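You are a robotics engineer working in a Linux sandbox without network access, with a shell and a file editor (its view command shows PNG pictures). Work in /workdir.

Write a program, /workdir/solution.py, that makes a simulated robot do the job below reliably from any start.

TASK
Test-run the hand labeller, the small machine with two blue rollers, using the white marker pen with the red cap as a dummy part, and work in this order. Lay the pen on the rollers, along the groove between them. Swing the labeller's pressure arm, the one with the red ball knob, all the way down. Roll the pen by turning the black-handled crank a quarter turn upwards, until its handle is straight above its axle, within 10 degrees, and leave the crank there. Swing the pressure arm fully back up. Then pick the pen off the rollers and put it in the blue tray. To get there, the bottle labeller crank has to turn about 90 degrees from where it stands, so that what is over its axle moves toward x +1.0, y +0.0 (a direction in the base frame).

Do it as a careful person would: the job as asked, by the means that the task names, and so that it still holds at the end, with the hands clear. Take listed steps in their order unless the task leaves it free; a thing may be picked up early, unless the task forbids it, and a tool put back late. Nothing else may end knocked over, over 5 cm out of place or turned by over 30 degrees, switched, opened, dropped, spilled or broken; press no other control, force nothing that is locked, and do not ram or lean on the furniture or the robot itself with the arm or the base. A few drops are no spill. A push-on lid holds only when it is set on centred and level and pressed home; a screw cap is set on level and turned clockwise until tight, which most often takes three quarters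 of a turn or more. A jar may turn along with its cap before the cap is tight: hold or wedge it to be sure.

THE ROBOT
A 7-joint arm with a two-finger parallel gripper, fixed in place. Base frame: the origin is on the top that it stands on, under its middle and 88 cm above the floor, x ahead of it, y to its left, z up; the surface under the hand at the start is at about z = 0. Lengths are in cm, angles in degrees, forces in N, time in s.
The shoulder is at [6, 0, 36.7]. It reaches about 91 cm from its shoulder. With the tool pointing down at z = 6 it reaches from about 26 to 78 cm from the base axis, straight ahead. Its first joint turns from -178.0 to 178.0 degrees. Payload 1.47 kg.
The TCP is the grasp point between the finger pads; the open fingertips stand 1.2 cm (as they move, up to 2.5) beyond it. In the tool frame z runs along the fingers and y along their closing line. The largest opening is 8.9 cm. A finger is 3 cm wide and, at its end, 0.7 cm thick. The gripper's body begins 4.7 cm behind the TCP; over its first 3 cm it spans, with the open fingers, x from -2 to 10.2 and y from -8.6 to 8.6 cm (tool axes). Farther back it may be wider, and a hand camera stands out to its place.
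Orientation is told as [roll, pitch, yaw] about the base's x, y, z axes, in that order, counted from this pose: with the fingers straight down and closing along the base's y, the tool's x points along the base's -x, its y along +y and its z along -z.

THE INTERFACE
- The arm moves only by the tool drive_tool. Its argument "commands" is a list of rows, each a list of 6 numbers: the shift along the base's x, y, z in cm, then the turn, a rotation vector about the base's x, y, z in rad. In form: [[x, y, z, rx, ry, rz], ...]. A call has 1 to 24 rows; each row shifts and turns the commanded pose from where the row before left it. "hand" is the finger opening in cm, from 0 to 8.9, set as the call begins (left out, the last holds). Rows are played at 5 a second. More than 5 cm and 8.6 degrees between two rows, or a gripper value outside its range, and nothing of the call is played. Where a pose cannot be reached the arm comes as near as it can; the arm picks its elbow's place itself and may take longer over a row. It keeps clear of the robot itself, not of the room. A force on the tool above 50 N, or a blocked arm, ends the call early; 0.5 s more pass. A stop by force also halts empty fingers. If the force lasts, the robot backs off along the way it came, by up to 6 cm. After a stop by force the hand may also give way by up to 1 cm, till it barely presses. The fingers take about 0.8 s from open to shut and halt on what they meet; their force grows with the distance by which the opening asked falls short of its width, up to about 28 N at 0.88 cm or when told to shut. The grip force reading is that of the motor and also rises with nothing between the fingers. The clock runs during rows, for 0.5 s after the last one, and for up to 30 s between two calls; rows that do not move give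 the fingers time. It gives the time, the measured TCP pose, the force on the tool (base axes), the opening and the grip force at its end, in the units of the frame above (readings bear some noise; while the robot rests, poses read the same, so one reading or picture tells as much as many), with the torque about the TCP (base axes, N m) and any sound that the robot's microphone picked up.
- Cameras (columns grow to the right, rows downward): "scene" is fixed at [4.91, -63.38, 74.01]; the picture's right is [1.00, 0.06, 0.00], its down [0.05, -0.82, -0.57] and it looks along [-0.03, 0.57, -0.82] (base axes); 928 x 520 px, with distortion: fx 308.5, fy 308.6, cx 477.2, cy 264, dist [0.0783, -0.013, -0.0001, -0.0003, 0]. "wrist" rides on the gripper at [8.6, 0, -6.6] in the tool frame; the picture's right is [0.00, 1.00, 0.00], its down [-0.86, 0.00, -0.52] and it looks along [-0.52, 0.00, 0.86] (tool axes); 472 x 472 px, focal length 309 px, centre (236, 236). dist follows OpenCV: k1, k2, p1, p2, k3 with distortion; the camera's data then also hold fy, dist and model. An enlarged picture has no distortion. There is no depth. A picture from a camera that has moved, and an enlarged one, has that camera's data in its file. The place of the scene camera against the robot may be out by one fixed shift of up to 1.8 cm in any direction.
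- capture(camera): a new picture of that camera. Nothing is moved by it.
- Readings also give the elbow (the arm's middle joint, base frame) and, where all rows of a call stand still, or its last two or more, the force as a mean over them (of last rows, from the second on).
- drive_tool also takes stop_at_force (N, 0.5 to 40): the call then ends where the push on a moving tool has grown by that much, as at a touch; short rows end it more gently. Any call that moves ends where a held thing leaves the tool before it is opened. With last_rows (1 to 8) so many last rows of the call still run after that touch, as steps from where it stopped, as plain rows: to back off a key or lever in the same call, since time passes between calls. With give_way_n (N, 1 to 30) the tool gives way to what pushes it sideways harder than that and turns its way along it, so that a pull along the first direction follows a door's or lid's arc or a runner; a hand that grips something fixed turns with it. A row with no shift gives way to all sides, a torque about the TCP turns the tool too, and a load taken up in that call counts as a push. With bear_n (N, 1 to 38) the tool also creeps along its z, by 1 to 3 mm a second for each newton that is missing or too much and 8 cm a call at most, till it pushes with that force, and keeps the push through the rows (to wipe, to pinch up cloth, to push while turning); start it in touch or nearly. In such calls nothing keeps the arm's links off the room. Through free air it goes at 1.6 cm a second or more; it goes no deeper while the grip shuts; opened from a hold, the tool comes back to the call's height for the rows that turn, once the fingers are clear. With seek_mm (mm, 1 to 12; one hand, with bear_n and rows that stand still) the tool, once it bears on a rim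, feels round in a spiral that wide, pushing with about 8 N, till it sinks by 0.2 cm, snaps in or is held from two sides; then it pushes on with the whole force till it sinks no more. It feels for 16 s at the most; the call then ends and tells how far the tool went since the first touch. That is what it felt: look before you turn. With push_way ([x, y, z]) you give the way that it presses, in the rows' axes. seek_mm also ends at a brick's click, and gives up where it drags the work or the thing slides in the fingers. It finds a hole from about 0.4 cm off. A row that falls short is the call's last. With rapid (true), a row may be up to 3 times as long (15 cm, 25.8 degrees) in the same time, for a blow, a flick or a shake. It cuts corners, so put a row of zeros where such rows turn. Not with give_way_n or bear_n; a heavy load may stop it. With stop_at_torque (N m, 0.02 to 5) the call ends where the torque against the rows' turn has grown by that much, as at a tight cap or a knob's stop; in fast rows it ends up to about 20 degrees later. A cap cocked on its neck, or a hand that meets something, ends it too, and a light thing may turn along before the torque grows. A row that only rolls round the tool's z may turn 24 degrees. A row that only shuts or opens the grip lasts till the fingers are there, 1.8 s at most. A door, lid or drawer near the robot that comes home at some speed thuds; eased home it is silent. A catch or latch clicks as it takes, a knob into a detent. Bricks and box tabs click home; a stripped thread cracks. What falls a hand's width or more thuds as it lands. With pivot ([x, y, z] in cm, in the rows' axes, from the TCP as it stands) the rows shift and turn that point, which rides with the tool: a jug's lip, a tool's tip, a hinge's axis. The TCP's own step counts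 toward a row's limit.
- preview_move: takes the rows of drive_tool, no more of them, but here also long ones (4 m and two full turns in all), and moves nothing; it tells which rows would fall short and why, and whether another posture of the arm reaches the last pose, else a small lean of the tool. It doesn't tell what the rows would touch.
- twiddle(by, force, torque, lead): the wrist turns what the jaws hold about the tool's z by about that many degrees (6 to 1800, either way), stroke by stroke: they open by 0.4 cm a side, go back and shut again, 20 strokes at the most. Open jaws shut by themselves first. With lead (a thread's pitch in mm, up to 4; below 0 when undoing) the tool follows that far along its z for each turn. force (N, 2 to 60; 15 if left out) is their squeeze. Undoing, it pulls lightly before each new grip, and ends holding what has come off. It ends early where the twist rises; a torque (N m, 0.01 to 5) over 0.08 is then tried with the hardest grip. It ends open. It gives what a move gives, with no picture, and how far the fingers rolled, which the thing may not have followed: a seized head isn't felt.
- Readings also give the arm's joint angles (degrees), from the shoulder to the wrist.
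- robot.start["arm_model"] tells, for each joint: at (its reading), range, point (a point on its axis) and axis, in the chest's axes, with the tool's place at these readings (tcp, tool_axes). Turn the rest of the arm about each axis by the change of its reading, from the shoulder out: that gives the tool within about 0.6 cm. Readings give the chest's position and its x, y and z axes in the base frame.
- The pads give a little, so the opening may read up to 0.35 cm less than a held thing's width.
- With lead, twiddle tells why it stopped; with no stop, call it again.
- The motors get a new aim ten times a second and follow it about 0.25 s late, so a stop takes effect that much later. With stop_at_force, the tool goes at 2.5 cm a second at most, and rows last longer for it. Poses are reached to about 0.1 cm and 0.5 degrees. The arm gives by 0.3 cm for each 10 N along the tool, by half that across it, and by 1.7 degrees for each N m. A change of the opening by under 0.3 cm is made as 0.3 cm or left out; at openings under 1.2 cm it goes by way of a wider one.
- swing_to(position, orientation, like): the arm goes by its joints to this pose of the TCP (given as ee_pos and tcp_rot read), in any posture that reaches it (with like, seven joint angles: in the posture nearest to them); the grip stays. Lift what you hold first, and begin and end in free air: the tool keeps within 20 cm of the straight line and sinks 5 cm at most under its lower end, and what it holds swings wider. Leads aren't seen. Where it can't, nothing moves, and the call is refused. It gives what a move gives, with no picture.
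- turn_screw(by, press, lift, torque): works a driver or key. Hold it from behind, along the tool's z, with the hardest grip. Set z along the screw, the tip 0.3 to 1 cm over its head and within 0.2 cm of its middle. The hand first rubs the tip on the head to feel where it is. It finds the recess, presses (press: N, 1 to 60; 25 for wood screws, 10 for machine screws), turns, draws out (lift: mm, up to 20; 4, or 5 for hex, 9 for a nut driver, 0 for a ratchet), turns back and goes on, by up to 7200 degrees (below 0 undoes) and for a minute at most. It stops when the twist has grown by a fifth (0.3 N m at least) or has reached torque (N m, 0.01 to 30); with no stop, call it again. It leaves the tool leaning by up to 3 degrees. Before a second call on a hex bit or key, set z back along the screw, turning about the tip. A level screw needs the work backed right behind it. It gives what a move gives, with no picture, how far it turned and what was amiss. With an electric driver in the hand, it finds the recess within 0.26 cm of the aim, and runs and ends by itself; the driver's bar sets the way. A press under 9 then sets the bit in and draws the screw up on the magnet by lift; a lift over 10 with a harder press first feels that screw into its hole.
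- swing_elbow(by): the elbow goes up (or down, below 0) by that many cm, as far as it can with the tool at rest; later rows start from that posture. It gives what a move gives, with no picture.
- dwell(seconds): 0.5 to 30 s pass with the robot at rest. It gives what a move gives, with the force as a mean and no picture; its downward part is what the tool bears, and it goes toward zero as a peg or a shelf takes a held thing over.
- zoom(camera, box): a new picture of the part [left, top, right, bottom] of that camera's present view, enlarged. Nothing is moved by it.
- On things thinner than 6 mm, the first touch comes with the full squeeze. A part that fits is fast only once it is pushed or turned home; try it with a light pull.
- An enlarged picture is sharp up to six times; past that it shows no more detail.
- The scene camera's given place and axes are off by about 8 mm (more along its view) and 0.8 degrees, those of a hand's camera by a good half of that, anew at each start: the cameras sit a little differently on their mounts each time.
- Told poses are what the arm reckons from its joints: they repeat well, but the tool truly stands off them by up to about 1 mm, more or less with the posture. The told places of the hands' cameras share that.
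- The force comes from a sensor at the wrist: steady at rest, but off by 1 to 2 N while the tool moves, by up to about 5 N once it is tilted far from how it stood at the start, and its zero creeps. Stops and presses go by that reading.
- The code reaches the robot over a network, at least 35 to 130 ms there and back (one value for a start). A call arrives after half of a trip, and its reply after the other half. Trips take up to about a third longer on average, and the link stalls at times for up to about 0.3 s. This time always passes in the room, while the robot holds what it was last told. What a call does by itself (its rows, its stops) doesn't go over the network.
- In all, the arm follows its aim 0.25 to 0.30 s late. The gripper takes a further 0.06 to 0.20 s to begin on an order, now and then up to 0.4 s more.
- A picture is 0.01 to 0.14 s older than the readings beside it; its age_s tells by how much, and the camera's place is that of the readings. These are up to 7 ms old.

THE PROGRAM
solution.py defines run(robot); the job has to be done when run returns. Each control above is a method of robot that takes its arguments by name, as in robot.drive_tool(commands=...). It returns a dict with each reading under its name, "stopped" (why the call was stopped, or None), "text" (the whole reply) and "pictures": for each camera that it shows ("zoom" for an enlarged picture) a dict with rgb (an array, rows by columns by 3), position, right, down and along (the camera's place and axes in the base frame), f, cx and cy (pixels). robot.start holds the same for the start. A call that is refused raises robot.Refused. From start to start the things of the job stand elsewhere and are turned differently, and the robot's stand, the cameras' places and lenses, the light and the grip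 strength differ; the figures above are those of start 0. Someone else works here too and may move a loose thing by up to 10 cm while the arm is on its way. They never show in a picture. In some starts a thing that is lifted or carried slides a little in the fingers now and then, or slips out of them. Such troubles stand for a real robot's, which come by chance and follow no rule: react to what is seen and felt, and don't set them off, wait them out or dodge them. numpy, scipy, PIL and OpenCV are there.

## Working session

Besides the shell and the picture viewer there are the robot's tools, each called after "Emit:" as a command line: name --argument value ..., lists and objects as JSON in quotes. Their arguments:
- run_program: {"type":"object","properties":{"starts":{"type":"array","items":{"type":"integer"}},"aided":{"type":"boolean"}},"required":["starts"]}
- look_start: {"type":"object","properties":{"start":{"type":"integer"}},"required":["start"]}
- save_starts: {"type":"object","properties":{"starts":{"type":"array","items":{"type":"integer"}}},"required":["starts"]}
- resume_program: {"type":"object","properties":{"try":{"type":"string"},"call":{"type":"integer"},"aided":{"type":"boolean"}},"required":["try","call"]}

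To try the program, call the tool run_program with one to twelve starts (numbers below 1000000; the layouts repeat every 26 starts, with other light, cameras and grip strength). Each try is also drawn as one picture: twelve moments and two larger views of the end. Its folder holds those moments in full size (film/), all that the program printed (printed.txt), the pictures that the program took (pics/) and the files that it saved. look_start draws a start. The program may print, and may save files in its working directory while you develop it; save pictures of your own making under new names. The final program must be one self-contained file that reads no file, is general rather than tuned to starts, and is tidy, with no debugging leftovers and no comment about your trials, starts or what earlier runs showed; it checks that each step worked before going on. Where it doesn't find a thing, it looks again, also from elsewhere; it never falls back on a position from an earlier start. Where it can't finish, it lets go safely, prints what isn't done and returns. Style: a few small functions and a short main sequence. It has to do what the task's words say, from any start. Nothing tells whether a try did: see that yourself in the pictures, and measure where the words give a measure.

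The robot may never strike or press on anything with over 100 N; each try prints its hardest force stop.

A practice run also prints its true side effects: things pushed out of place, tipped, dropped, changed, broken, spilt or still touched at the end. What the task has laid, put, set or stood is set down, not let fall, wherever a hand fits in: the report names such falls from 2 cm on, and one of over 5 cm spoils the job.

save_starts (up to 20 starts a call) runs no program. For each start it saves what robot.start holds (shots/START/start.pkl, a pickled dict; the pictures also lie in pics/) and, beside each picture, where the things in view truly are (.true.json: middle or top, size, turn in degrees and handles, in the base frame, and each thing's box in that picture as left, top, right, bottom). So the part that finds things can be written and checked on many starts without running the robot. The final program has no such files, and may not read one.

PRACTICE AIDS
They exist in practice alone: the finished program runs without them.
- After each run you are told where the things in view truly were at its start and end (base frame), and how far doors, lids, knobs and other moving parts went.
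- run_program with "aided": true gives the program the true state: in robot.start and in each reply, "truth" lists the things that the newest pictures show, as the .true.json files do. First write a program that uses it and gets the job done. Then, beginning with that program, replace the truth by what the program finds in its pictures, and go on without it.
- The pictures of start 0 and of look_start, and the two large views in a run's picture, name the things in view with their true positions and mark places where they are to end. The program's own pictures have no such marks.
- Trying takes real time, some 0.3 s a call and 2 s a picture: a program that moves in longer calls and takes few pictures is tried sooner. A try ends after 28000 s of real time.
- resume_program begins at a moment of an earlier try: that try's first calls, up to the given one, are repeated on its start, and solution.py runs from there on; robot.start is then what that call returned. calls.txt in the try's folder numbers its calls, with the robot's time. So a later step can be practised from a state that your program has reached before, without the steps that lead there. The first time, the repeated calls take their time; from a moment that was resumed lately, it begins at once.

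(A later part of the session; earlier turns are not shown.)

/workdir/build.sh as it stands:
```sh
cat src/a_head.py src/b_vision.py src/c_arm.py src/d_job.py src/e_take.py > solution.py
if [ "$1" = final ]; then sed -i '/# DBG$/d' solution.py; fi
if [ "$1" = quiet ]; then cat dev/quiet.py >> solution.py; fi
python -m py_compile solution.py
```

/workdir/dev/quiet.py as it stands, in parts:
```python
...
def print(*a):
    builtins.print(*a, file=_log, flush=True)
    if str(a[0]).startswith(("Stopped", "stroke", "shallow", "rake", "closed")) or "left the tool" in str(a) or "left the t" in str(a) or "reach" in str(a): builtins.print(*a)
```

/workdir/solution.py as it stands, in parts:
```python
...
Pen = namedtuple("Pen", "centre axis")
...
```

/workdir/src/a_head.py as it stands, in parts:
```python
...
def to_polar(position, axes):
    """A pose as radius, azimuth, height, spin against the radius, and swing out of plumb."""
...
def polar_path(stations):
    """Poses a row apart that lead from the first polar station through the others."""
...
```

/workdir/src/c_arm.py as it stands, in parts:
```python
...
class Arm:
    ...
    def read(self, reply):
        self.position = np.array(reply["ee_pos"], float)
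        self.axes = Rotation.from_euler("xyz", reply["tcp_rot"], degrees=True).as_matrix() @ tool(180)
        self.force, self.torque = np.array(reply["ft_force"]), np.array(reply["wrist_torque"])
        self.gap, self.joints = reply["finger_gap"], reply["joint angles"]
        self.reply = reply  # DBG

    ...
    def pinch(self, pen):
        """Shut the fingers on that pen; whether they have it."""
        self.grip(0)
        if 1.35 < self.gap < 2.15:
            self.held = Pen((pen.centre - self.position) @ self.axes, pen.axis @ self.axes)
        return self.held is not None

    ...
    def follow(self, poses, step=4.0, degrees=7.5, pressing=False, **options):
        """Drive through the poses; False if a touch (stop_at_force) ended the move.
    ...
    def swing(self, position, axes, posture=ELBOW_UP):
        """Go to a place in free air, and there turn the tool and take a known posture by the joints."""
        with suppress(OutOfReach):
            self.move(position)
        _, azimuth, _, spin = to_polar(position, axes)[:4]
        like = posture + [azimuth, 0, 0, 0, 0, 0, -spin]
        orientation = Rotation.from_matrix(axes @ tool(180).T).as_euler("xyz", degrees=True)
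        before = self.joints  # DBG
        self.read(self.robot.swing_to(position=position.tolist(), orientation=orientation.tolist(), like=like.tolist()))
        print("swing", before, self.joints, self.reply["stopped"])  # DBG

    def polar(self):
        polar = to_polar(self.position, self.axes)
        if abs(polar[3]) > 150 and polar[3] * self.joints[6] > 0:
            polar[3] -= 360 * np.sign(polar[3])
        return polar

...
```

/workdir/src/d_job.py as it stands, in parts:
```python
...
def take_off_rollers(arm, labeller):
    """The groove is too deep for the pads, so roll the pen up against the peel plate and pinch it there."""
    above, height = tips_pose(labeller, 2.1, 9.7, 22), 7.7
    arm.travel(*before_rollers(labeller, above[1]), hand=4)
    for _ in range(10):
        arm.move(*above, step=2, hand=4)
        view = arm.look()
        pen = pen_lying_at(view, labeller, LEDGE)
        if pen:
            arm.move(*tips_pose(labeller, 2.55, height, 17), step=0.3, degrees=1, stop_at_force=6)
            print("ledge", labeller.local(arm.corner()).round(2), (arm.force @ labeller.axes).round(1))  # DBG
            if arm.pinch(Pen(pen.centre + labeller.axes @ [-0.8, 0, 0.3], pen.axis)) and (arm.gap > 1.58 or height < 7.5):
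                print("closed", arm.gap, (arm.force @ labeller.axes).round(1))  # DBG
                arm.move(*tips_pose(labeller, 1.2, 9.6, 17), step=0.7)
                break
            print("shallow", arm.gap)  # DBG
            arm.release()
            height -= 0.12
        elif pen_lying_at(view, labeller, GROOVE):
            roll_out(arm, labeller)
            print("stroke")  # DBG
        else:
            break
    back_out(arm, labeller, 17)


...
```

```bash
cd /workdir && python - <<'E'
from dev.sub import sub
sub('src/c_arm.py',('''        self.read(self.robot.swing_to(position=position.tolist(), orientation=orientation.tolist(), like=like.tolist()))
''','''        try:
            self.read(self.robot.swing_to(position=position.tolist(), orientation=orientation.tolist(),
                                          like=like.tolist()))
        except self.robot.Refused:
            print("swing refused")  # DBG
            self.follow(polar_path([self.polar(), to_polar(position, axes)]))
'''))
E
sh build.sh quiet && cat dev/quiet.py
```

```text
import builtins
_log = open("log.txt", "w")
def print(*a):
    builtins.print(*a, file=_log, flush=True)
    if str(a[0]).startswith(("Stopped", "stroke", "shallow", "rake", "closed")) or "left the tool" in str(a) or "left the t" in str(a) or "reach" in str(a): builtins.print(*a)
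```

Emit:
run_program --starts '[10,11,12,13,16,28]'

```text
start 10: the program ran to its end; ended at 222 s after 125 calls; force stops 0; side effects: none; picture: runs/073_start10/film.png
truly, at the start (base frame, cm): marker pen middle [31.0, -44.5, 0.9], turned 116.0 degrees; bottle labeller rollers top [57.0, -40.0, 6.7], turned -90.0 degrees; bottle labeller pressure arm middle [64.2, -40.0, 20.6], turned to -0.0 degrees (shut 0.0, open 85.0); bottle labeller crank middle [54.0, -43.8, 6.0], turned to 90.0 degrees (shut 0.0, open 360.0); catch tray middle [22.4, -69.9, 2.5], turned 87.0 degrees; vial crimper lever middle [52.8, -17.4, 30.0], turned to -0.0 degrees (shut 0.0, open 70.0); vial crimper ram middle [54.5, -11.0, 16.6], slid to -0.0 (shut 0.0, open 4.5); bottle cap middle [28.0, -30.0, 9.3], turned -61.0 degrees; desiccant canister middle [35.8, -16.5, 1.0], turned -107.0 degrees; bottle cap middle [20.0, -21.0, 9.3], turned 155.0 degrees; desiccant canister middle [36.1, -20.9, 1.0], turned -162.0 degrees; uncrimped vial middle [27.3, -4.8, 3.2], turned -159.0 degrees; serum vial middle [49.0, 9.5, 3.2], turned 24.0 degrees; desiccant canister middle [36.0, -25.4, 1.0], turned 16.0 degrees; uncrimped vial middle [27.3, 0.9, 3.2], turned 132.0 degrees; tray middle [45.0, 6.5, 1.3], turned -90.0 degrees
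truly, at the end (base frame, cm): marker pen middle [22.4, -69.9, 1.2], turned 73.0 degrees; bottle labeller rollers top [57.0, -40.0, 6.7], turned -90.0 degrees; bottle labeller pressure arm middle [64.2, -40.0, 20.6], turned to 0.0 degrees (shut 0.0, open 85.0); bottle labeller crank middle [54.9, -43.8, 6.9], turned to 178.6 degrees (shut 0.0, open 360.0); catch tray middle [22.4, -69.9, 2.5], turned 87.0 degrees; pill bottle middle [20.0, -39.0, 4.9], turned -40.0 degrees; pill bottle middle [28.0, -30.0, 4.9], turned -61.0 degrees; thickness gauge data key middle [54.2, -99.0, 15.3], slid to -0.0 (shut 0.0, open 0.3)
truly, parts that move: bottle labeller pressure arm turns from 0 (shut) to 85 (open) degrees: -0 at the start, -0 to 85 on the way, 0 at the end; bottle labeller crank turns from 0 (shut) to 360 (open) degrees: 90 at the start, 90 to 178.6 on the way, 178.6 at the end; vial crimper lever turns from 0 (shut) to 70 (open) degrees: -0 at the start, -0 to -0 on the way, -0 at the end; vial crimper ram slides from 0 (shut) to 45 (open) mm: -0 at the start, -0 to -0 on the way, -0 at the end; bottle labeller idle roller turns from 0 (shut) to 360 (open) degrees: 0 at the start, -199.5 to 0.5 on the way, -108.7 at the end; syrup filler stroke dial turns from 0 (shut) to 180 (open) degrees: 90 at the start, 90 to 90 on the way, 90 at the end; syrup filler lever turns from 0 (shut) to 60 (open) degrees: -0 at the start, -0 to -0 on the way, -0 at the end; thickness gauge data key slides from 0 (shut) to 3 (open) mm: -0 at the start, -0 to -0 on the way, -0 at the end
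stroke
stroke
stroke
closed 1.65 [1.4 0.7 4.2]

start 11: the program ran to its end; ended at 209 s after 117 calls; force stops 0; side effects: none; picture: runs/073_start11/film.png
truly, at the start (base frame, cm): marker pen middle [36.0, -46.4, 0.9], turned 32.0 degrees; bottle labeller rollers top [57.0, -40.0, 6.7], turned -90.0 degrees; bottle labeller pressure arm middle [64.2, -40.0, 20.6], turned to -0.0 degrees (shut 0.0, open 85.0); bottle labeller crank middle [54.0, -43.8, 6.0], turned to 90.0 degrees (shut 0.0, open 360.0); catch tray middle [21.7, -69.3, 2.5], turned 122.0 degrees; bottle cap middle [20.0, -21.0, 9.3], turned 155.0 degrees; pill bottle middle [20.0, -39.0, 4.9], turned -40.0 degrees; bottle cap middle [28.0, -30.0, 9.3], turned -61.0 degrees; pill bottle middle [20.0, -21.0, 4.9], turned 155.0 degrees
truly, at the end (base frame, cm): marker pen middle [21.8, -69.3, 1.2], turned 113.0 degrees; bottle labeller rollers top [57.0, -40.0, 6.7], turned -90.0 degrees; bottle labeller pressure arm middle [64.2, -40.0, 20.6], turned to 0.0 degrees (shut 0.0, open 85.0); bottle labeller crank middle [54.9, -43.8, 6.9], turned to 181.7 degrees (shut 0.0, open 360.0); catch tray middle [21.7, -69.3, 2.5], turned 122.0 degrees; sample tablet middle [35.8, -93.0, 0.8], turned -90.0 degrees; pill bottle middle [20.0, -39.0, 4.9], turned -40.0 degrees; sample tablet middle [38.0, -93.0, 0.8], turned -90.0 degrees; sample dish middle [38.0, -93.0, 0.7], turned -90.0 degrees; record pad middle [22.5, -99.0, 0.5], turned -87.0 degrees; bottle cap middle [28.0, -30.0, 9.3], turned -61.0 degrees; pill bottle middle [28.0, -30.0, 4.9], turned -61.0 degrees
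truly, parts that move: bottle labeller pressure arm turns from 0 (shut) to 85 (open) degrees: -0 at the start, -0 to 85 on the way, 0 at the end; bottle labeller crank turns from 0 (shut) to 360 (open) degrees: 90 at the start, 90 to 181.7 on the way, 181.7 at the end; vial crimper lever turns from 0 (shut) to 70 (open) degrees: -0 at the start, -0 to -0 on the way, -0 at the end; bottle labeller idle roller turns from 0 (shut) to 360 (open) degrees: 0 at the start, -233.1 to 0 on the way, -163.5 at the end; vial crimper ram slides from 0 (shut) to 45 (open) mm: -0 at the start, -0 to -0 on the way, -0 at the end; syrup filler stroke dial turns from 0 (shut) to 180 (open) degrees: 90 at the start, 90 to 90 on the way, 90 at the end
stroke
stroke
stroke
shallow 1.57
closed 1.68 [0.  0.1 3. ]

start 12: the program ran to its end; ended at 208 s after 111 calls; force stops 0; side effects: none; picture: runs/073_start12/film.png
truly, at the start (base frame, cm): marker pen middle [41.9, -47.1, 0.9], turned 133.0 degrees; bottle labeller rollers top [57.0, -40.0, 6.7], turned -90.0 degrees; bottle labeller pressure arm middle [64.2, -40.0, 20.6], turned to -0.0 degrees (shut 0.0, open 85.0); bottle labeller crank middle [54.0, -43.8, 6.0], turned to 90.0 degrees (shut 0.0, open 360.0); catch tray middle [-0.7, -77.3, 2.5], turned 24.0 degrees; vial crimper lever middle [52.8, -17.4, 30.0], turned to -0.0 degrees (shut 0.0, open 70.0); vial crimper ram middle [54.5, -11.0, 16.6], slid to -0.0 (shut 0.0, open 4.5); bottle cap middle [28.0, -30.0, 9.3], turned -61.0 degrees
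truly, at the end (base frame, cm): marker pen middle [-0.9, -77.3, 1.3], turned -6.0 degrees; bottle labeller rollers top [57.0, -40.0, 6.7], turned -90.0 degrees; bottle labeller pressure arm middle [64.2, -40.0, 20.6], turned to 0.0 degrees (shut 0.0, open 85.0); bottle labeller crank middle [54.9, -43.8, 6.9], turned to 182.2 degrees (shut 0.0, open 360.0); catch tray middle [-0.7, -77.3, 2.5], turned 24.0 degrees; record pad middle [22.5, -99.0, 0.5], turned -87.0 degrees; sample tablet middle [35.8, -93.0, 0.8], turned -90.0 degrees
truly, parts that move: bottle labeller pressure arm turns from 0 (shut) to 85 (open) degrees: -0 at the start, -0 to 85 on the way, 0 at the end; bottle labeller crank turns from 0 (shut) to 360 (open) degrees: 90 at the start, 90 to 182.3 on the way, 182.2 at the end; vial crimper lever turns from 0 (shut) to 70 (open) degrees: -0 at the start, -0 to -0 on the way, -0 at the end; vial crimper ram slides from 0 (shut) to 45 (open) mm: -0 at the start, -0 to -0 on the way, -0 at the end; bottle labeller idle roller turns from 0 (shut) to 360 (open) degrees: 0 at the start, -264.4 to 0 on the way, -185.1 at the end; syrup filler stroke dial turns from 0 (shut) to 180 (open) degrees: 90 at the start, 90 to 90 on the way, 90 at the end
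stroke
stroke
closed 1.68 [1.4 0.2 2.7]

start 13: the program ran to its end; ended at 202 s after 110 calls; force stops 0; side effects: none; picture: runs/073_start13/film.png
truly, at the start (base frame, cm): marker pen middle [41.7, -44.4, 0.9], turned 46.0 degrees; bottle labeller rollers top [57.0, -40.0, 6.7], turned -90.0 degrees; bottle labeller pressure arm middle [64.2, -40.0, 20.6], turned to -0.0 degrees (shut 0.0, open 85.0); bottle labeller crank middle [54.0, -43.8, 6.0], turned to 90.0 degrees (shut 0.0, open 360.0); catch tray middle [21.6, -58.4, 2.5], turned -78.0 degrees
truly, at the end (base frame, cm): marker pen middle [16.7, -59.1, 1.2], turned 98.0 degrees; bottle labeller rollers top [57.0, -40.0, 6.7], turned -90.0 degrees; bottle labeller pressure arm middle [64.2, -40.0, 20.6], turned to -0.0 degrees (shut 0.0, open 85.0); bottle labeller crank middle [54.9, -43.8, 6.9], turned to 178.6 degrees (shut 0.0, open 360.0); catch tray middle [21.6, -58.4, 2.5], turned -78.0 degrees; pill bottle middle [20.0, -39.0, 4.9], turned -40.0 degrees; bottle cap middle [28.0, -30.0, 9.3], turned -61.0 degrees; pill bottle middle [28.0, -30.0, 4.9], turned -61.0 degrees; bottle cap middle [20.0, -21.0, 9.3], turned 155.0 degrees; desiccant canister middle [36.0, -25.4, 1.0], turned 16.0 degrees; pill bottle middle [20.0, -21.0, 4.9], turned 155.0 degrees; bottle labeller idle roller middle [59.1, -40.0, 6.0], turned to -106.4 degrees (shut 0.0, open 360.0); desiccant canister middle [36.1, -20.9, 1.0], turned -162.0 degrees
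truly, parts that move: bottle labeller pressure arm turns from 0 (shut) to 85 (open) degrees: -0 at the start, -0 to 85 on the way, -0 at the end; bottle labeller crank turns from 0 (shut) to 360 (open) degrees: 90 at the start, 90 to 178.6 on the way, 178.6 at the end; vial crimper lever turns from 0 (shut) to 70 (open) degrees: -0 at the start, -0 to -0 on the way, -0 at the end; bottle labeller idle roller turns from 0 (shut) to 360 (open) degrees: 0 at the start, -202.6 to 0 on the way, -106.4 at the end; vial crimper ram slides from 0 (shut) to 45 (open) mm: -0 at the start, -0 to -0 on the way, -0 at the end; syrup filler stroke dial turns from 0 (shut) to 180 (open) degrees: 90 at the start, 90 to 90 on the way, 90 at the end
stroke
stroke
shallow 1.44
closed 1.68 [1.2 1.9 2.4]

start 16: the program ran to its end; ended at 194 s after 106 calls; force stops 0; side effects: none; picture: runs/073_start16/film.png
truly, at the start (base frame, cm): marker pen middle [63.4, 15.4, 0.9], turned 27.0 degrees; bottle labeller rollers top [82.7, 2.1, 6.7], turned -135.0 degrees; bottle labeller pressure arm middle [87.8, -3.0, 20.6], turned to -0.0 degrees (shut 0.0, open 85.0); bottle labeller crank middle [77.9, 1.6, 6.0], turned to 90.0 degrees (shut 0.0, open 360.0); catch tray middle [28.4, 12.9, 2.5], turned 166.0 degrees; syrup filler lever middle [60.1, -35.9, 26.6], turned to -0.0 degrees (shut 0.0, open 60.0); thickness gauge plunger middle [40.5, -39.1, 24.4], slid to 4.99 (shut 0.0, open 5.0); thickness gauge data key middle [39.1, -37.6, 15.3], slid to -0.0 (shut 0.0, open 0.3)
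truly, at the end (base frame, cm): marker pen middle [28.2, 13.2, 1.2], turned -9.0 degrees; bottle labeller rollers top [82.7, 2.1, 6.7], turned -135.0 degrees; bottle labeller pressure arm middle [87.8, -3.0, 20.6], turned to 0.0 degrees (shut 0.0, open 85.0); bottle labeller crank middle [78.6, 1.0, 6.9], turned to 179.7 degrees (shut 0.0, open 360.0); catch tray middle [28.4, 12.9, 2.5], turned 166.0 degrees; record pad middle [16.6, -15.2, 0.5], turned -132.0 degrees; pill bottle middle [57.3, 29.0, 4.9], turned -85.0 degrees; sample tablet middle [30.3, -20.4, 0.8], turned -135.0 degrees; sample tablet middle [31.8, -21.9, 0.8], turned -135.0 degrees; sample dish middle [31.8, -21.9, 0.7], turned -135.0 degrees; sample tablet middle [33.4, -23.5, 0.8], turned -135.0 degrees
truly, parts that move: bottle labeller pressure arm turns from 0 (shut) to 85 (open) degrees: -0 at the start, -0 to 85 on the way, 0 at the end; bottle labeller crank turns from 0 (shut) to 360 (open) degrees: 90 at the start, 90 to 179.7 on the way, 179.7 at the end; syrup filler lever turns from 0 (shut) to 60 (open) degrees: -0 at the start, -0 to -0 on the way, -0 at the end; thickness gauge plunger slides from 0 (shut) to 50 (open) mm: 49.9 at the start, 49.9 to 49.9 on the way, 49.9 at the end; thickness gauge data key slides from 0 (shut) to 3 (open) mm: -0 at the start, -0 to -0 on the way, -0 at the end; bottle labeller idle roller turns from 0 (shut) to 360 (open) degrees: 0 at the start, -242.2 to 0.8 on the way, -132 at the end; syrup filler stroke dial turns from 0 (shut) to 180 (open) degrees: 90 at the start, 90 to 90 on the way, 90 at the end
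stroke
stroke
closed 1.67 [1.1 0.7 0.5]

start 28: the program ran to its end; ended at 216 s after 107 calls; force stops 0; side effects: none; picture: runs/073_start28/film.png
truly, at the start (base frame, cm): marker pen middle [46.1, 43.9, 0.9], turned -25.0 degrees; bottle labeller rollers top [40.0, 57.0, 6.7], turned 0.0 degrees; bottle labeller pressure arm middle [40.0, 64.2, 20.6], turned to -0.0 degrees (shut 0.0, open 85.0); bottle labeller crank middle [43.8, 54.0, 6.0], turned to 90.0 degrees (shut 0.0, open 360.0); catch tray middle [85.0, -3.4, 2.5], turned -22.0 degrees; vial crimper lever middle [17.4, 52.8, 30.0], turned to -0.0 degrees (shut 0.0, open 70.0); bottle cap middle [30.0, 28.0, 9.3], turned 29.0 degrees; pill bottle middle [30.0, 28.0, 4.9], turned 29.0 degrees; pill bottle middle [39.0, 20.0, 4.9], turned 50.0 degrees; bottle cap middle [21.0, 20.0, 9.3], turned -115.0 degrees; bottle labeller idle roller middle [40.0, 59.1, 6.0], turned to 0.0 degrees (shut 0.0, open 360.0); desiccant canister middle [25.4, 36.0, 1.0], turned 106.0 degrees; desiccant canister middle [20.9, 36.1, 1.0], turned -72.0 degrees; pill bottle middle [21.0, 20.0, 4.9], turned -115.0 degrees; desiccant canister middle [16.5, 35.8, 1.0], turned -17.0 degrees
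truly, at the end (base frame, cm): marker pen middle [84.0, -3.0, 1.3], turned 117.0 degrees; bottle labeller pressure arm middle [40.0, 64.2, 20.6], turned to 0.0 degrees (shut 0.0, open 85.0); bottle labeller crank middle [43.8, 54.9, 6.9], turned to 181.1 degrees (shut 0.0, open 360.0); catch tray middle [85.0, -3.4, 2.5], turned -22.0 degrees; record pad middle [99.0, 22.5, 0.5], turned 3.0 degrees; sample tablet middle [93.0, 35.8, 0.8], turned 0.0 degrees
truly, parts that move: bottle labeller pressure arm turns from 0 (shut) to 85 (open) degrees: -0 at the start, -0 to 85 on the way, 0 at the end; bottle labeller crank turns from 0 (shut) to 360 (open) degrees: 90 at the start, 90 to 181.2 on the way, 181.1 at the end; vial crimper lever turns from 0 (shut) to 70 (open) degrees: -0 at the start, -0 to -0 on the way, -0 at the end; bottle labeller idle roller turns from 0 (shut) to 360 (open) degrees: 0 at the start, -232.7 to 0 on the way, -159.2 at the end; syrup filler stroke dial turns from 0 (shut) to 180 (open) degrees: 90 at the start, 90 to 90 on the way, 90 at the end; vial crimper ram slides from 0 (shut) to 45 (open) mm: -0 at the start, -0 to -0 on the way, -0 at the end; syrup filler lever turns from 0 (shut) to 60 (open) degrees: -0 at the start, -0 to -0 on the way, -0 at the end
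stroke
closed 1.68 [-0.1  0.4  2.8]
```

View /workdir/runs/073_start13/film.png

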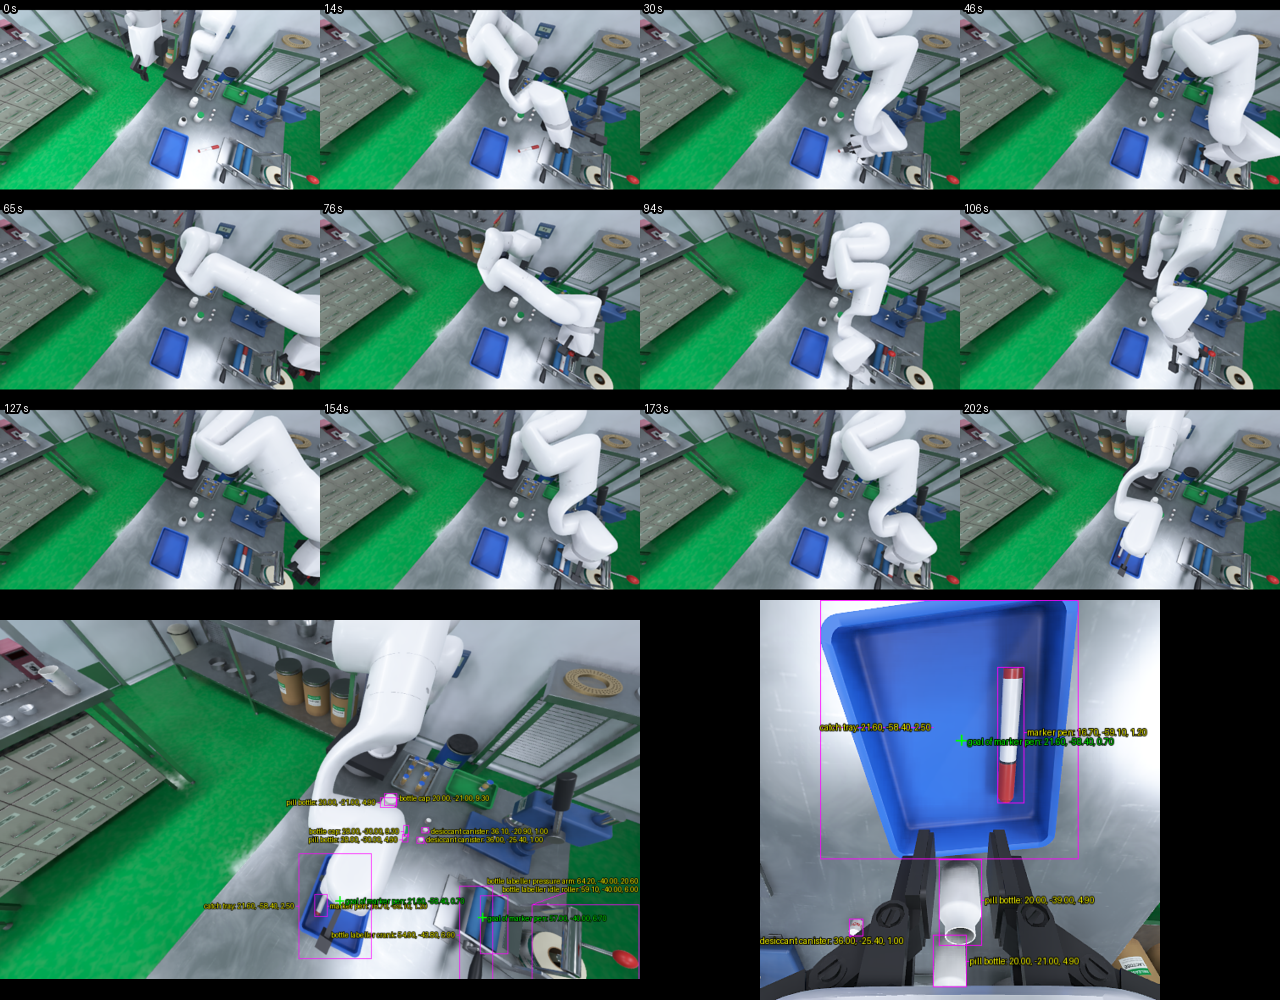

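```bash
cd /workdir && for s in 10 11 12 13 16 28; do echo == $s; grep -E "swing|unwind|stop:|tray touch|^touch|lever |crank |tray plan|tray seen" runs/073_start$s/log.txt | cut -c1-170; done
```

```text
== 10
   stop: stopped in row 8: the force on the tool chang [ 56.99 -40.06   9.89] [-0.4 -0.2  0.5]
touch [ 0.05 -0.03  7.77] 7.18 [-0.4 -0.2  0.5] [ 0.02 -0.04  0.  ]
swing [-46.2, 3.9, -0.7, 113.1, -6.3, 53.3, 46.4] [-137.2, 65.3, 106.1, 130.2, -86.7, 60.3, 59.7] None
lever 0.0 0.8
lever 86.0 0.61
Done: swing the pressure arm down
swing [-137.4, 64.9, 106.1, 130.3, -86.4, 60.0, 116.9] [-57.4, -0.7, -1.4, 125.1, 51.1, 44.6, -2.6] None
crank 1.0 0.51
crank grip 2.55 [-0.1  0.1 -0.1]
crank lag 94 -0.0 2.59 [-2.8 -0.2 -1.1]
crank 89.0 0.48
swing [-54.1, -0.5, -4.7, 124.8, 51.1, 44.8, -2.1] [-154.9, 22.6, 105.8, 134.4, -48.0, 22.2, 99.0] None
lever 85.5 0.64
lever 0.0 0.79
Done: swing the pressure arm up
swing [-152.7, 24.9, 104.2, 133.8, -51.5, 24.1, 44.2] [-37.4, 4.2, -12.3, 112.7, 3.5, 53.5, -13.3] None
tray plan -20 0 0 1.5
tray seen [array([-0.7, -0.4,  0. ])]
tray plan -30 4 0 0
   stop: stopped in row 7: the force on the tool chang [ 22.18 -69.82   3.76] [ 0.1 -0.3  0.2]
tray touch [ 0.03 -0.01  0.13] [ 0.1 -0.3  0.2]
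== 11
   stop: stopped in row 8: the force on the tool chang [ 56.99 -39.98   9.86] [-0.8  0.3  1.2]
touch [0.07 0.06 7.91] 7.17 [-0.8  0.3  1.2] [-0.01 -0.04  0.  ]
swing [-68.1, 5.2, 21.5, 111.6, -7.4, 54.9, 47.2] [-136.7, 67.0, 106.4, 130.2, -87.9, 61.5, 59.3] None
lever -0.5 0.83
lever 85.5 0.83
Done: swing the pressure arm down
swing [-136.7, 66.9, 106.1, 129.9, -87.3, 61.1, 116.0] [-68.1, -0.2, 9.1, 124.5, 51.3, 45.1, -3.1] None
crank -1.0 0.51
crank grip 2.55 [-0.7 -0.2  0.7]
crank lag 95 -0.3 2.59 [-3.8 -0.6 -0.8]
crank 91.0 0.4
swing [-63.5, -0.1, 4.4, 124.3, 50.6, 45.4, -2.7] [-154.3, 22.8, 105.1, 134.1, -47.4, 22.3, 97.8] None
lever 85.5 0.81
lever 0.0 0.8
Done: swing the pressure arm up
swing [-152.5, 25.1, 103.9, 133.5, -50.6, 24.0, 42.9] [-37.8, 4.2, -12.0, 112.8, 3.3, 53.1, -13.4] None
tray plan 10 0 0 -1.5
tray seen [array([0.7, 0.9, 0. ])]
tray plan 10 0 0 0
   stop: stopped in row 9: the force on the tool chang [ 21.67 -69.38   3.4 ] [-0.4  0.7  0.6]
tray touch [-0.   -0.03  0.08] [-0.4  0.7  0.6]
== 12
   stop: stopped in row 8: the force on the tool chang [ 56.98 -39.79   9.74] [-0.5  0.3  1. ]
touch [0.02 0.04 7.87] 7.04 [-0.5  0.3  1. ] [0.01 0.03 0.  ]
swing [-36.6, 4.3, -10.7, 112.5, -4.5, 54.0, 45.3] [-136.6, 67.0, 106.4, 130.0, -87.2, 61.7, 59.0] None
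lever 0.0 0.78
lever 85.0 0.79
Done: swing the pressure arm down
swing [-136.9, 66.3, 106.3, 130.3, -87.5, 61.0, 116.2] [-56.0, -0.3, -3.0, 124.6, 50.8, 45.2, -2.9] None
crank 0.0 0.53
crank grip 2.56 [ 0.1 -0.5  0.1]
crank lag 96 -0.2 2.6 [-3.2 -0.5 -0.7]
crank 91.0 0.41
swing [-52.8, -0.4, -6.1, 124.6, 50.6, 45.1, -2.4] [-154.5, 22.8, 105.4, 134.2, -47.2, 22.4, 98.0] None
lever 85.5 0.81
lever 0.0 0.83
Done: swing the pressure arm up
swing [-152.9, 25.1, 104.5, 133.7, -51.0, 24.2, 43.3] [-43.7, 4.0, -5.8, 112.9, 2.9, 53.3, -13.2] None
tray plan -90 16 0 0
tray seen [array([0.1, 0.1, 0. ])]
tray plan -90 16 0 0
   stop: stopped in row 8: the force on the tool chang [ -0.32 -76.55   3.75] [ 0.6 -0.5  0.6]
tray touch [0.03 0.03 0.4 ] [ 0.6 -0.5  0.6]
== 13
   stop: stopped in row 10: the force on the tool chan [ 57.   -40.05   9.89] [0.3 0.1 1.4]
touch [ 0.07 -0.04  7.59] 7.19 [0.3 0.1 1.4] [ 0.04  0.09 -0.04]
swing [-61.1, 4.5, 14.4, 112.3, -7.2, 54.2, 46.9] [-137.2, 65.6, 106.2, 130.4, -87.0, 60.5, 59.9] None
lever 0.0 0.82
lever 85.5 0.72
Done: swing the pressure arm down
swing [-137.2, 65.3, 106.2, 130.2, -86.7, 60.3, 116.7] [-52.8, -0.5, -6.2, 124.8, 51.4, 44.9, -3.0] None
crank 0.0 0.52
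crank grip 2.56 [0.5 3.3 0.1]
crank lag 94 -0.0 2.6 [-2.   3.6 -0.8]
crank 89.0 0.52
swing [-50.1, -0.6, -8.7, 125.1, 51.1, 44.3, -2.6] [-154.7, 22.6, 105.6, 134.2, -47.5, 22.4, 98.4] None
lever 85.5 0.74
lever 0.0 0.78
Done: swing the pressure arm up
swing [-153.3, 24.8, 104.7, 133.8, -51.1, 24.0, 44.1] [-38.8, 4.2, -10.9, 112.6, 3.3, 53.6, -13.1] None
tray plan -10 0 0 0
tray seen [array([ 0.7, -0.2,  0. ])]
tray plan -10 0 0 0
   stop: stopped in row 8: the force on the tool chang [ 21.71 -58.38   3.46] [0.2 0.1 0. ]
tray touch [-0.    0.01  0.15] [0.2 0.1 0. ]
== 16
   stop: stopped in row 9: the force on the tool chang [82.31  1.67 10.  ] [ 1.1 -0.5  0.9]
touch [0.14 0.   7.95] 7.17 [ 1.1 -0.5  0.9] [0.01 0.12 0.03]
swing [-6.3, 27.1, 19.6, 86.2, -0.4, 50.2, -35.2] [-46.5, 37.5, 70.2, 106.8, -86.7, 36.8, 59.4] None
lever -0.5 0.83
lever 84.5 0.87
Done: swing the pressure arm down
swing [-45.0, 35.1, 67.2, 106.8, -84.4, 34.3, 2.4] [45.2, 30.7, -30.9, 88.5, -27.5, 50.0, 170.9] None
crank -1.0 0.49
crank grip 2.55 [ 0.5  0.  -0.1]
crank lag 96 -0.3 2.58 [-2.4  0.4 -1.2]
crank 88.0 0.49
swing [66.3, 43.8, -62.2, 89.9, 3.2, 45.9, 152.7] [-45.5, 35.8, 68.1, 106.7, -84.9, 35.1, 2.1] None
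lever 84.5 0.87
lever -0.5 0.82
Done: swing the pressure arm up
swing [-46.6, 37.5, 70.1, 106.9, -87.3, 36.4, 60.1] [14.0, 32.5, -2.6, 72.9, -0.7, 65.0, 10.7] None
tray plan -40 0 0 0
tray seen [array([ 1.5, -0.1,  0. ])]
tray plan -40 0 0 0
   stop: stopped in row 8: the force on the tool chang [28.29 13.14  3.62] [1.1 0.1 0. ]
tray touch [-0.02 -0.04  0.15] [1.1 0.1 0. ]
== 28
   stop: stopped in row 9: the force on the tool chang [40.01 57.05  9.89] [-0.2 -1.2  1.5]
touch [0.   0.01 7.77] 7.2 [-0.2 -1.2  1.5] [0.07 0.04 0.02]
swing [60.3, 5.7, -8.2, 110.4, -5.9, 55.9, 55.0] [-55.2, 19.9, 106.7, 133.0, -52.7, 25.1, 55.5] None
lever -0.5 0.62
lever 85.5 0.75
Done: swing the pressure arm down
swing [-0.3, -10.0, 51.8, 137.0, 12.2, 14.4, 65.2] [88.9, -3.6, -45.3, 128.4, 48.5, 35.1, 6.5] None
crank -2.0 0.52
crank grip 2.57 [-0.2 -0.4 -0.6]
crank lag 96 0.4 2.59 [-3.5 -0.5 -1.3]
crank 89.0 0.5
swing [88.8, -3.6, -45.1, 128.5, 49.0, 35.1, 6.4] [-55.8, 19.3, 107.2, 133.0, -51.4, 24.7, 111.5] None
lever 85.5 0.76
lever 0.0 0.6
Done: swing the pressure arm up
swing [-53.1, 22.3, 105.2, 132.6, -55.2, 26.7, 56.9] [60.0, 4.7, -10.6, 111.9, 3.1, 53.6, -11.2] None
tray plan -60 20 1.5 0
tray seen [array([0.4, 0.9, 0. ])]
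tray plan -60 16 1.5 0
   stop: stopped in row 9: the force on the tool chang [83.07 -3.18  3.76] [ 0.  -0.2  0.5]
tray touch [ 0.04 -0.04  0.23] [ 0.  -0.2  0.5]
```

```bash
cd /workdir && sh build.sh final && wc -l solution.py && grep -nE "DBG|print\(|\.reply|open\(|truth" solution.py; python -m pyflakes solution.py 2>&1 | head; awk 'length>120{print FILENAME": "FNR": "length}' solution.py; python - <<'E'
import ast,collections
src=open('/workdir/solution.py').read()
t=ast.parse(src)
loads=collections.Counter(n.id for n in ast.walk(t) if isinstance(n,ast.Name) and isinstance(n.ctx,ast.Load))
attrs=collections.Counter(n.attr for n in ast.walk(t) if isinstance(n,ast.Attribute) and isinstance(n.ctx,ast.Load))
for n in ast.walk(t):
    if isinstance(n,(ast.FunctionDef,ast.ClassDef)) and not loads[n.name] and not attrs[n.name]: print('unused def',n.name)
    if isinstance(n,ast.Attribute) and isinstance(n.ctx,ast.Store) and not attrs[n.attr]: print('unused attr',n.attr)
for n in t.body:
    if isinstance(n,ast.Assign):
        for m in ast.walk(n):
            if isinstance(m,ast.Name) and isinstance(m.ctx,ast.Store) and not loads[m.id]: print('unused const',m.id)
for f in ast.walk(t):
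    if isinstance(f,ast.FunctionDef):
        l={m.id for m in ast.walk(f) if isinstance(m,ast.Name) and isinstance(m.ctx,ast.Load)}
        s={m.id for m in ast.walk(f) if isinstance(m,ast.Name) and isinstance(m.ctx,ast.Store)}|{a.arg for a in f.args.args}
        for x in s-l-{'_','self'}: print('unused local',f.name,x)
E
```

```text
1030 solution.py
544:def in_the_open(labeller, point, front=-15):
586:        for rough in [tray for tray in spot_tray(view) if in_the_open(labeller, tray.origin)][:1]:
602:            or pen.centre[2] < TRAY_RIM and in_the_open(labeller, pen.centre, front=-4)]
1026:            print("Done:", steps.pop(0)[0])
1028:        print(f"Stopped, as {trouble}. Not done:", "; ".join(name for name, _ in steps))
python3.13: No module named pyflakes
solution.py: 762: 122
unused def run
unused def __init__
unused def __init__
unused def __init__
unused attr torque
unused local best_match row
```

```bash
cd /workdir && python - <<'E'
from dev.sub import sub
sub('src/c_arm.py',('''        self.force, self.torque = np.array(reply["ft_force"]), np.array(reply["wrist_torque"])
        self.gap, self.joints = reply["finger_gap"], reply["joint angles"]
''','''        self.force, self.gap, self.joints = np.array(reply["ft_force"]), reply["finger_gap"], reply["joint angles"]
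        self.torque = np.array(reply["wrist_torque"])  # DBG
'''))
sub('src/d_job.py',('''            if arm.pinch(Pen(pen.centre + labeller.axes @ [-0.8, 0, 0.3], pen.axis)) and (arm.gap > 1.58 or height < 7.5):
''','''            pinched = arm.pinch(Pen(pen.centre + labeller.axes @ [-0.8, 0, 0.3], pen.axis))
            if pinched and (arm.gap > 1.58 or height < 7.5):
'''))
E
sh build.sh final && awk 'length>120{print FILENAME": "FNR": "length}' solution.py; grep -c DBG solution.py; cp solution.py /tmp/final_v1.py
```

```text
0
```

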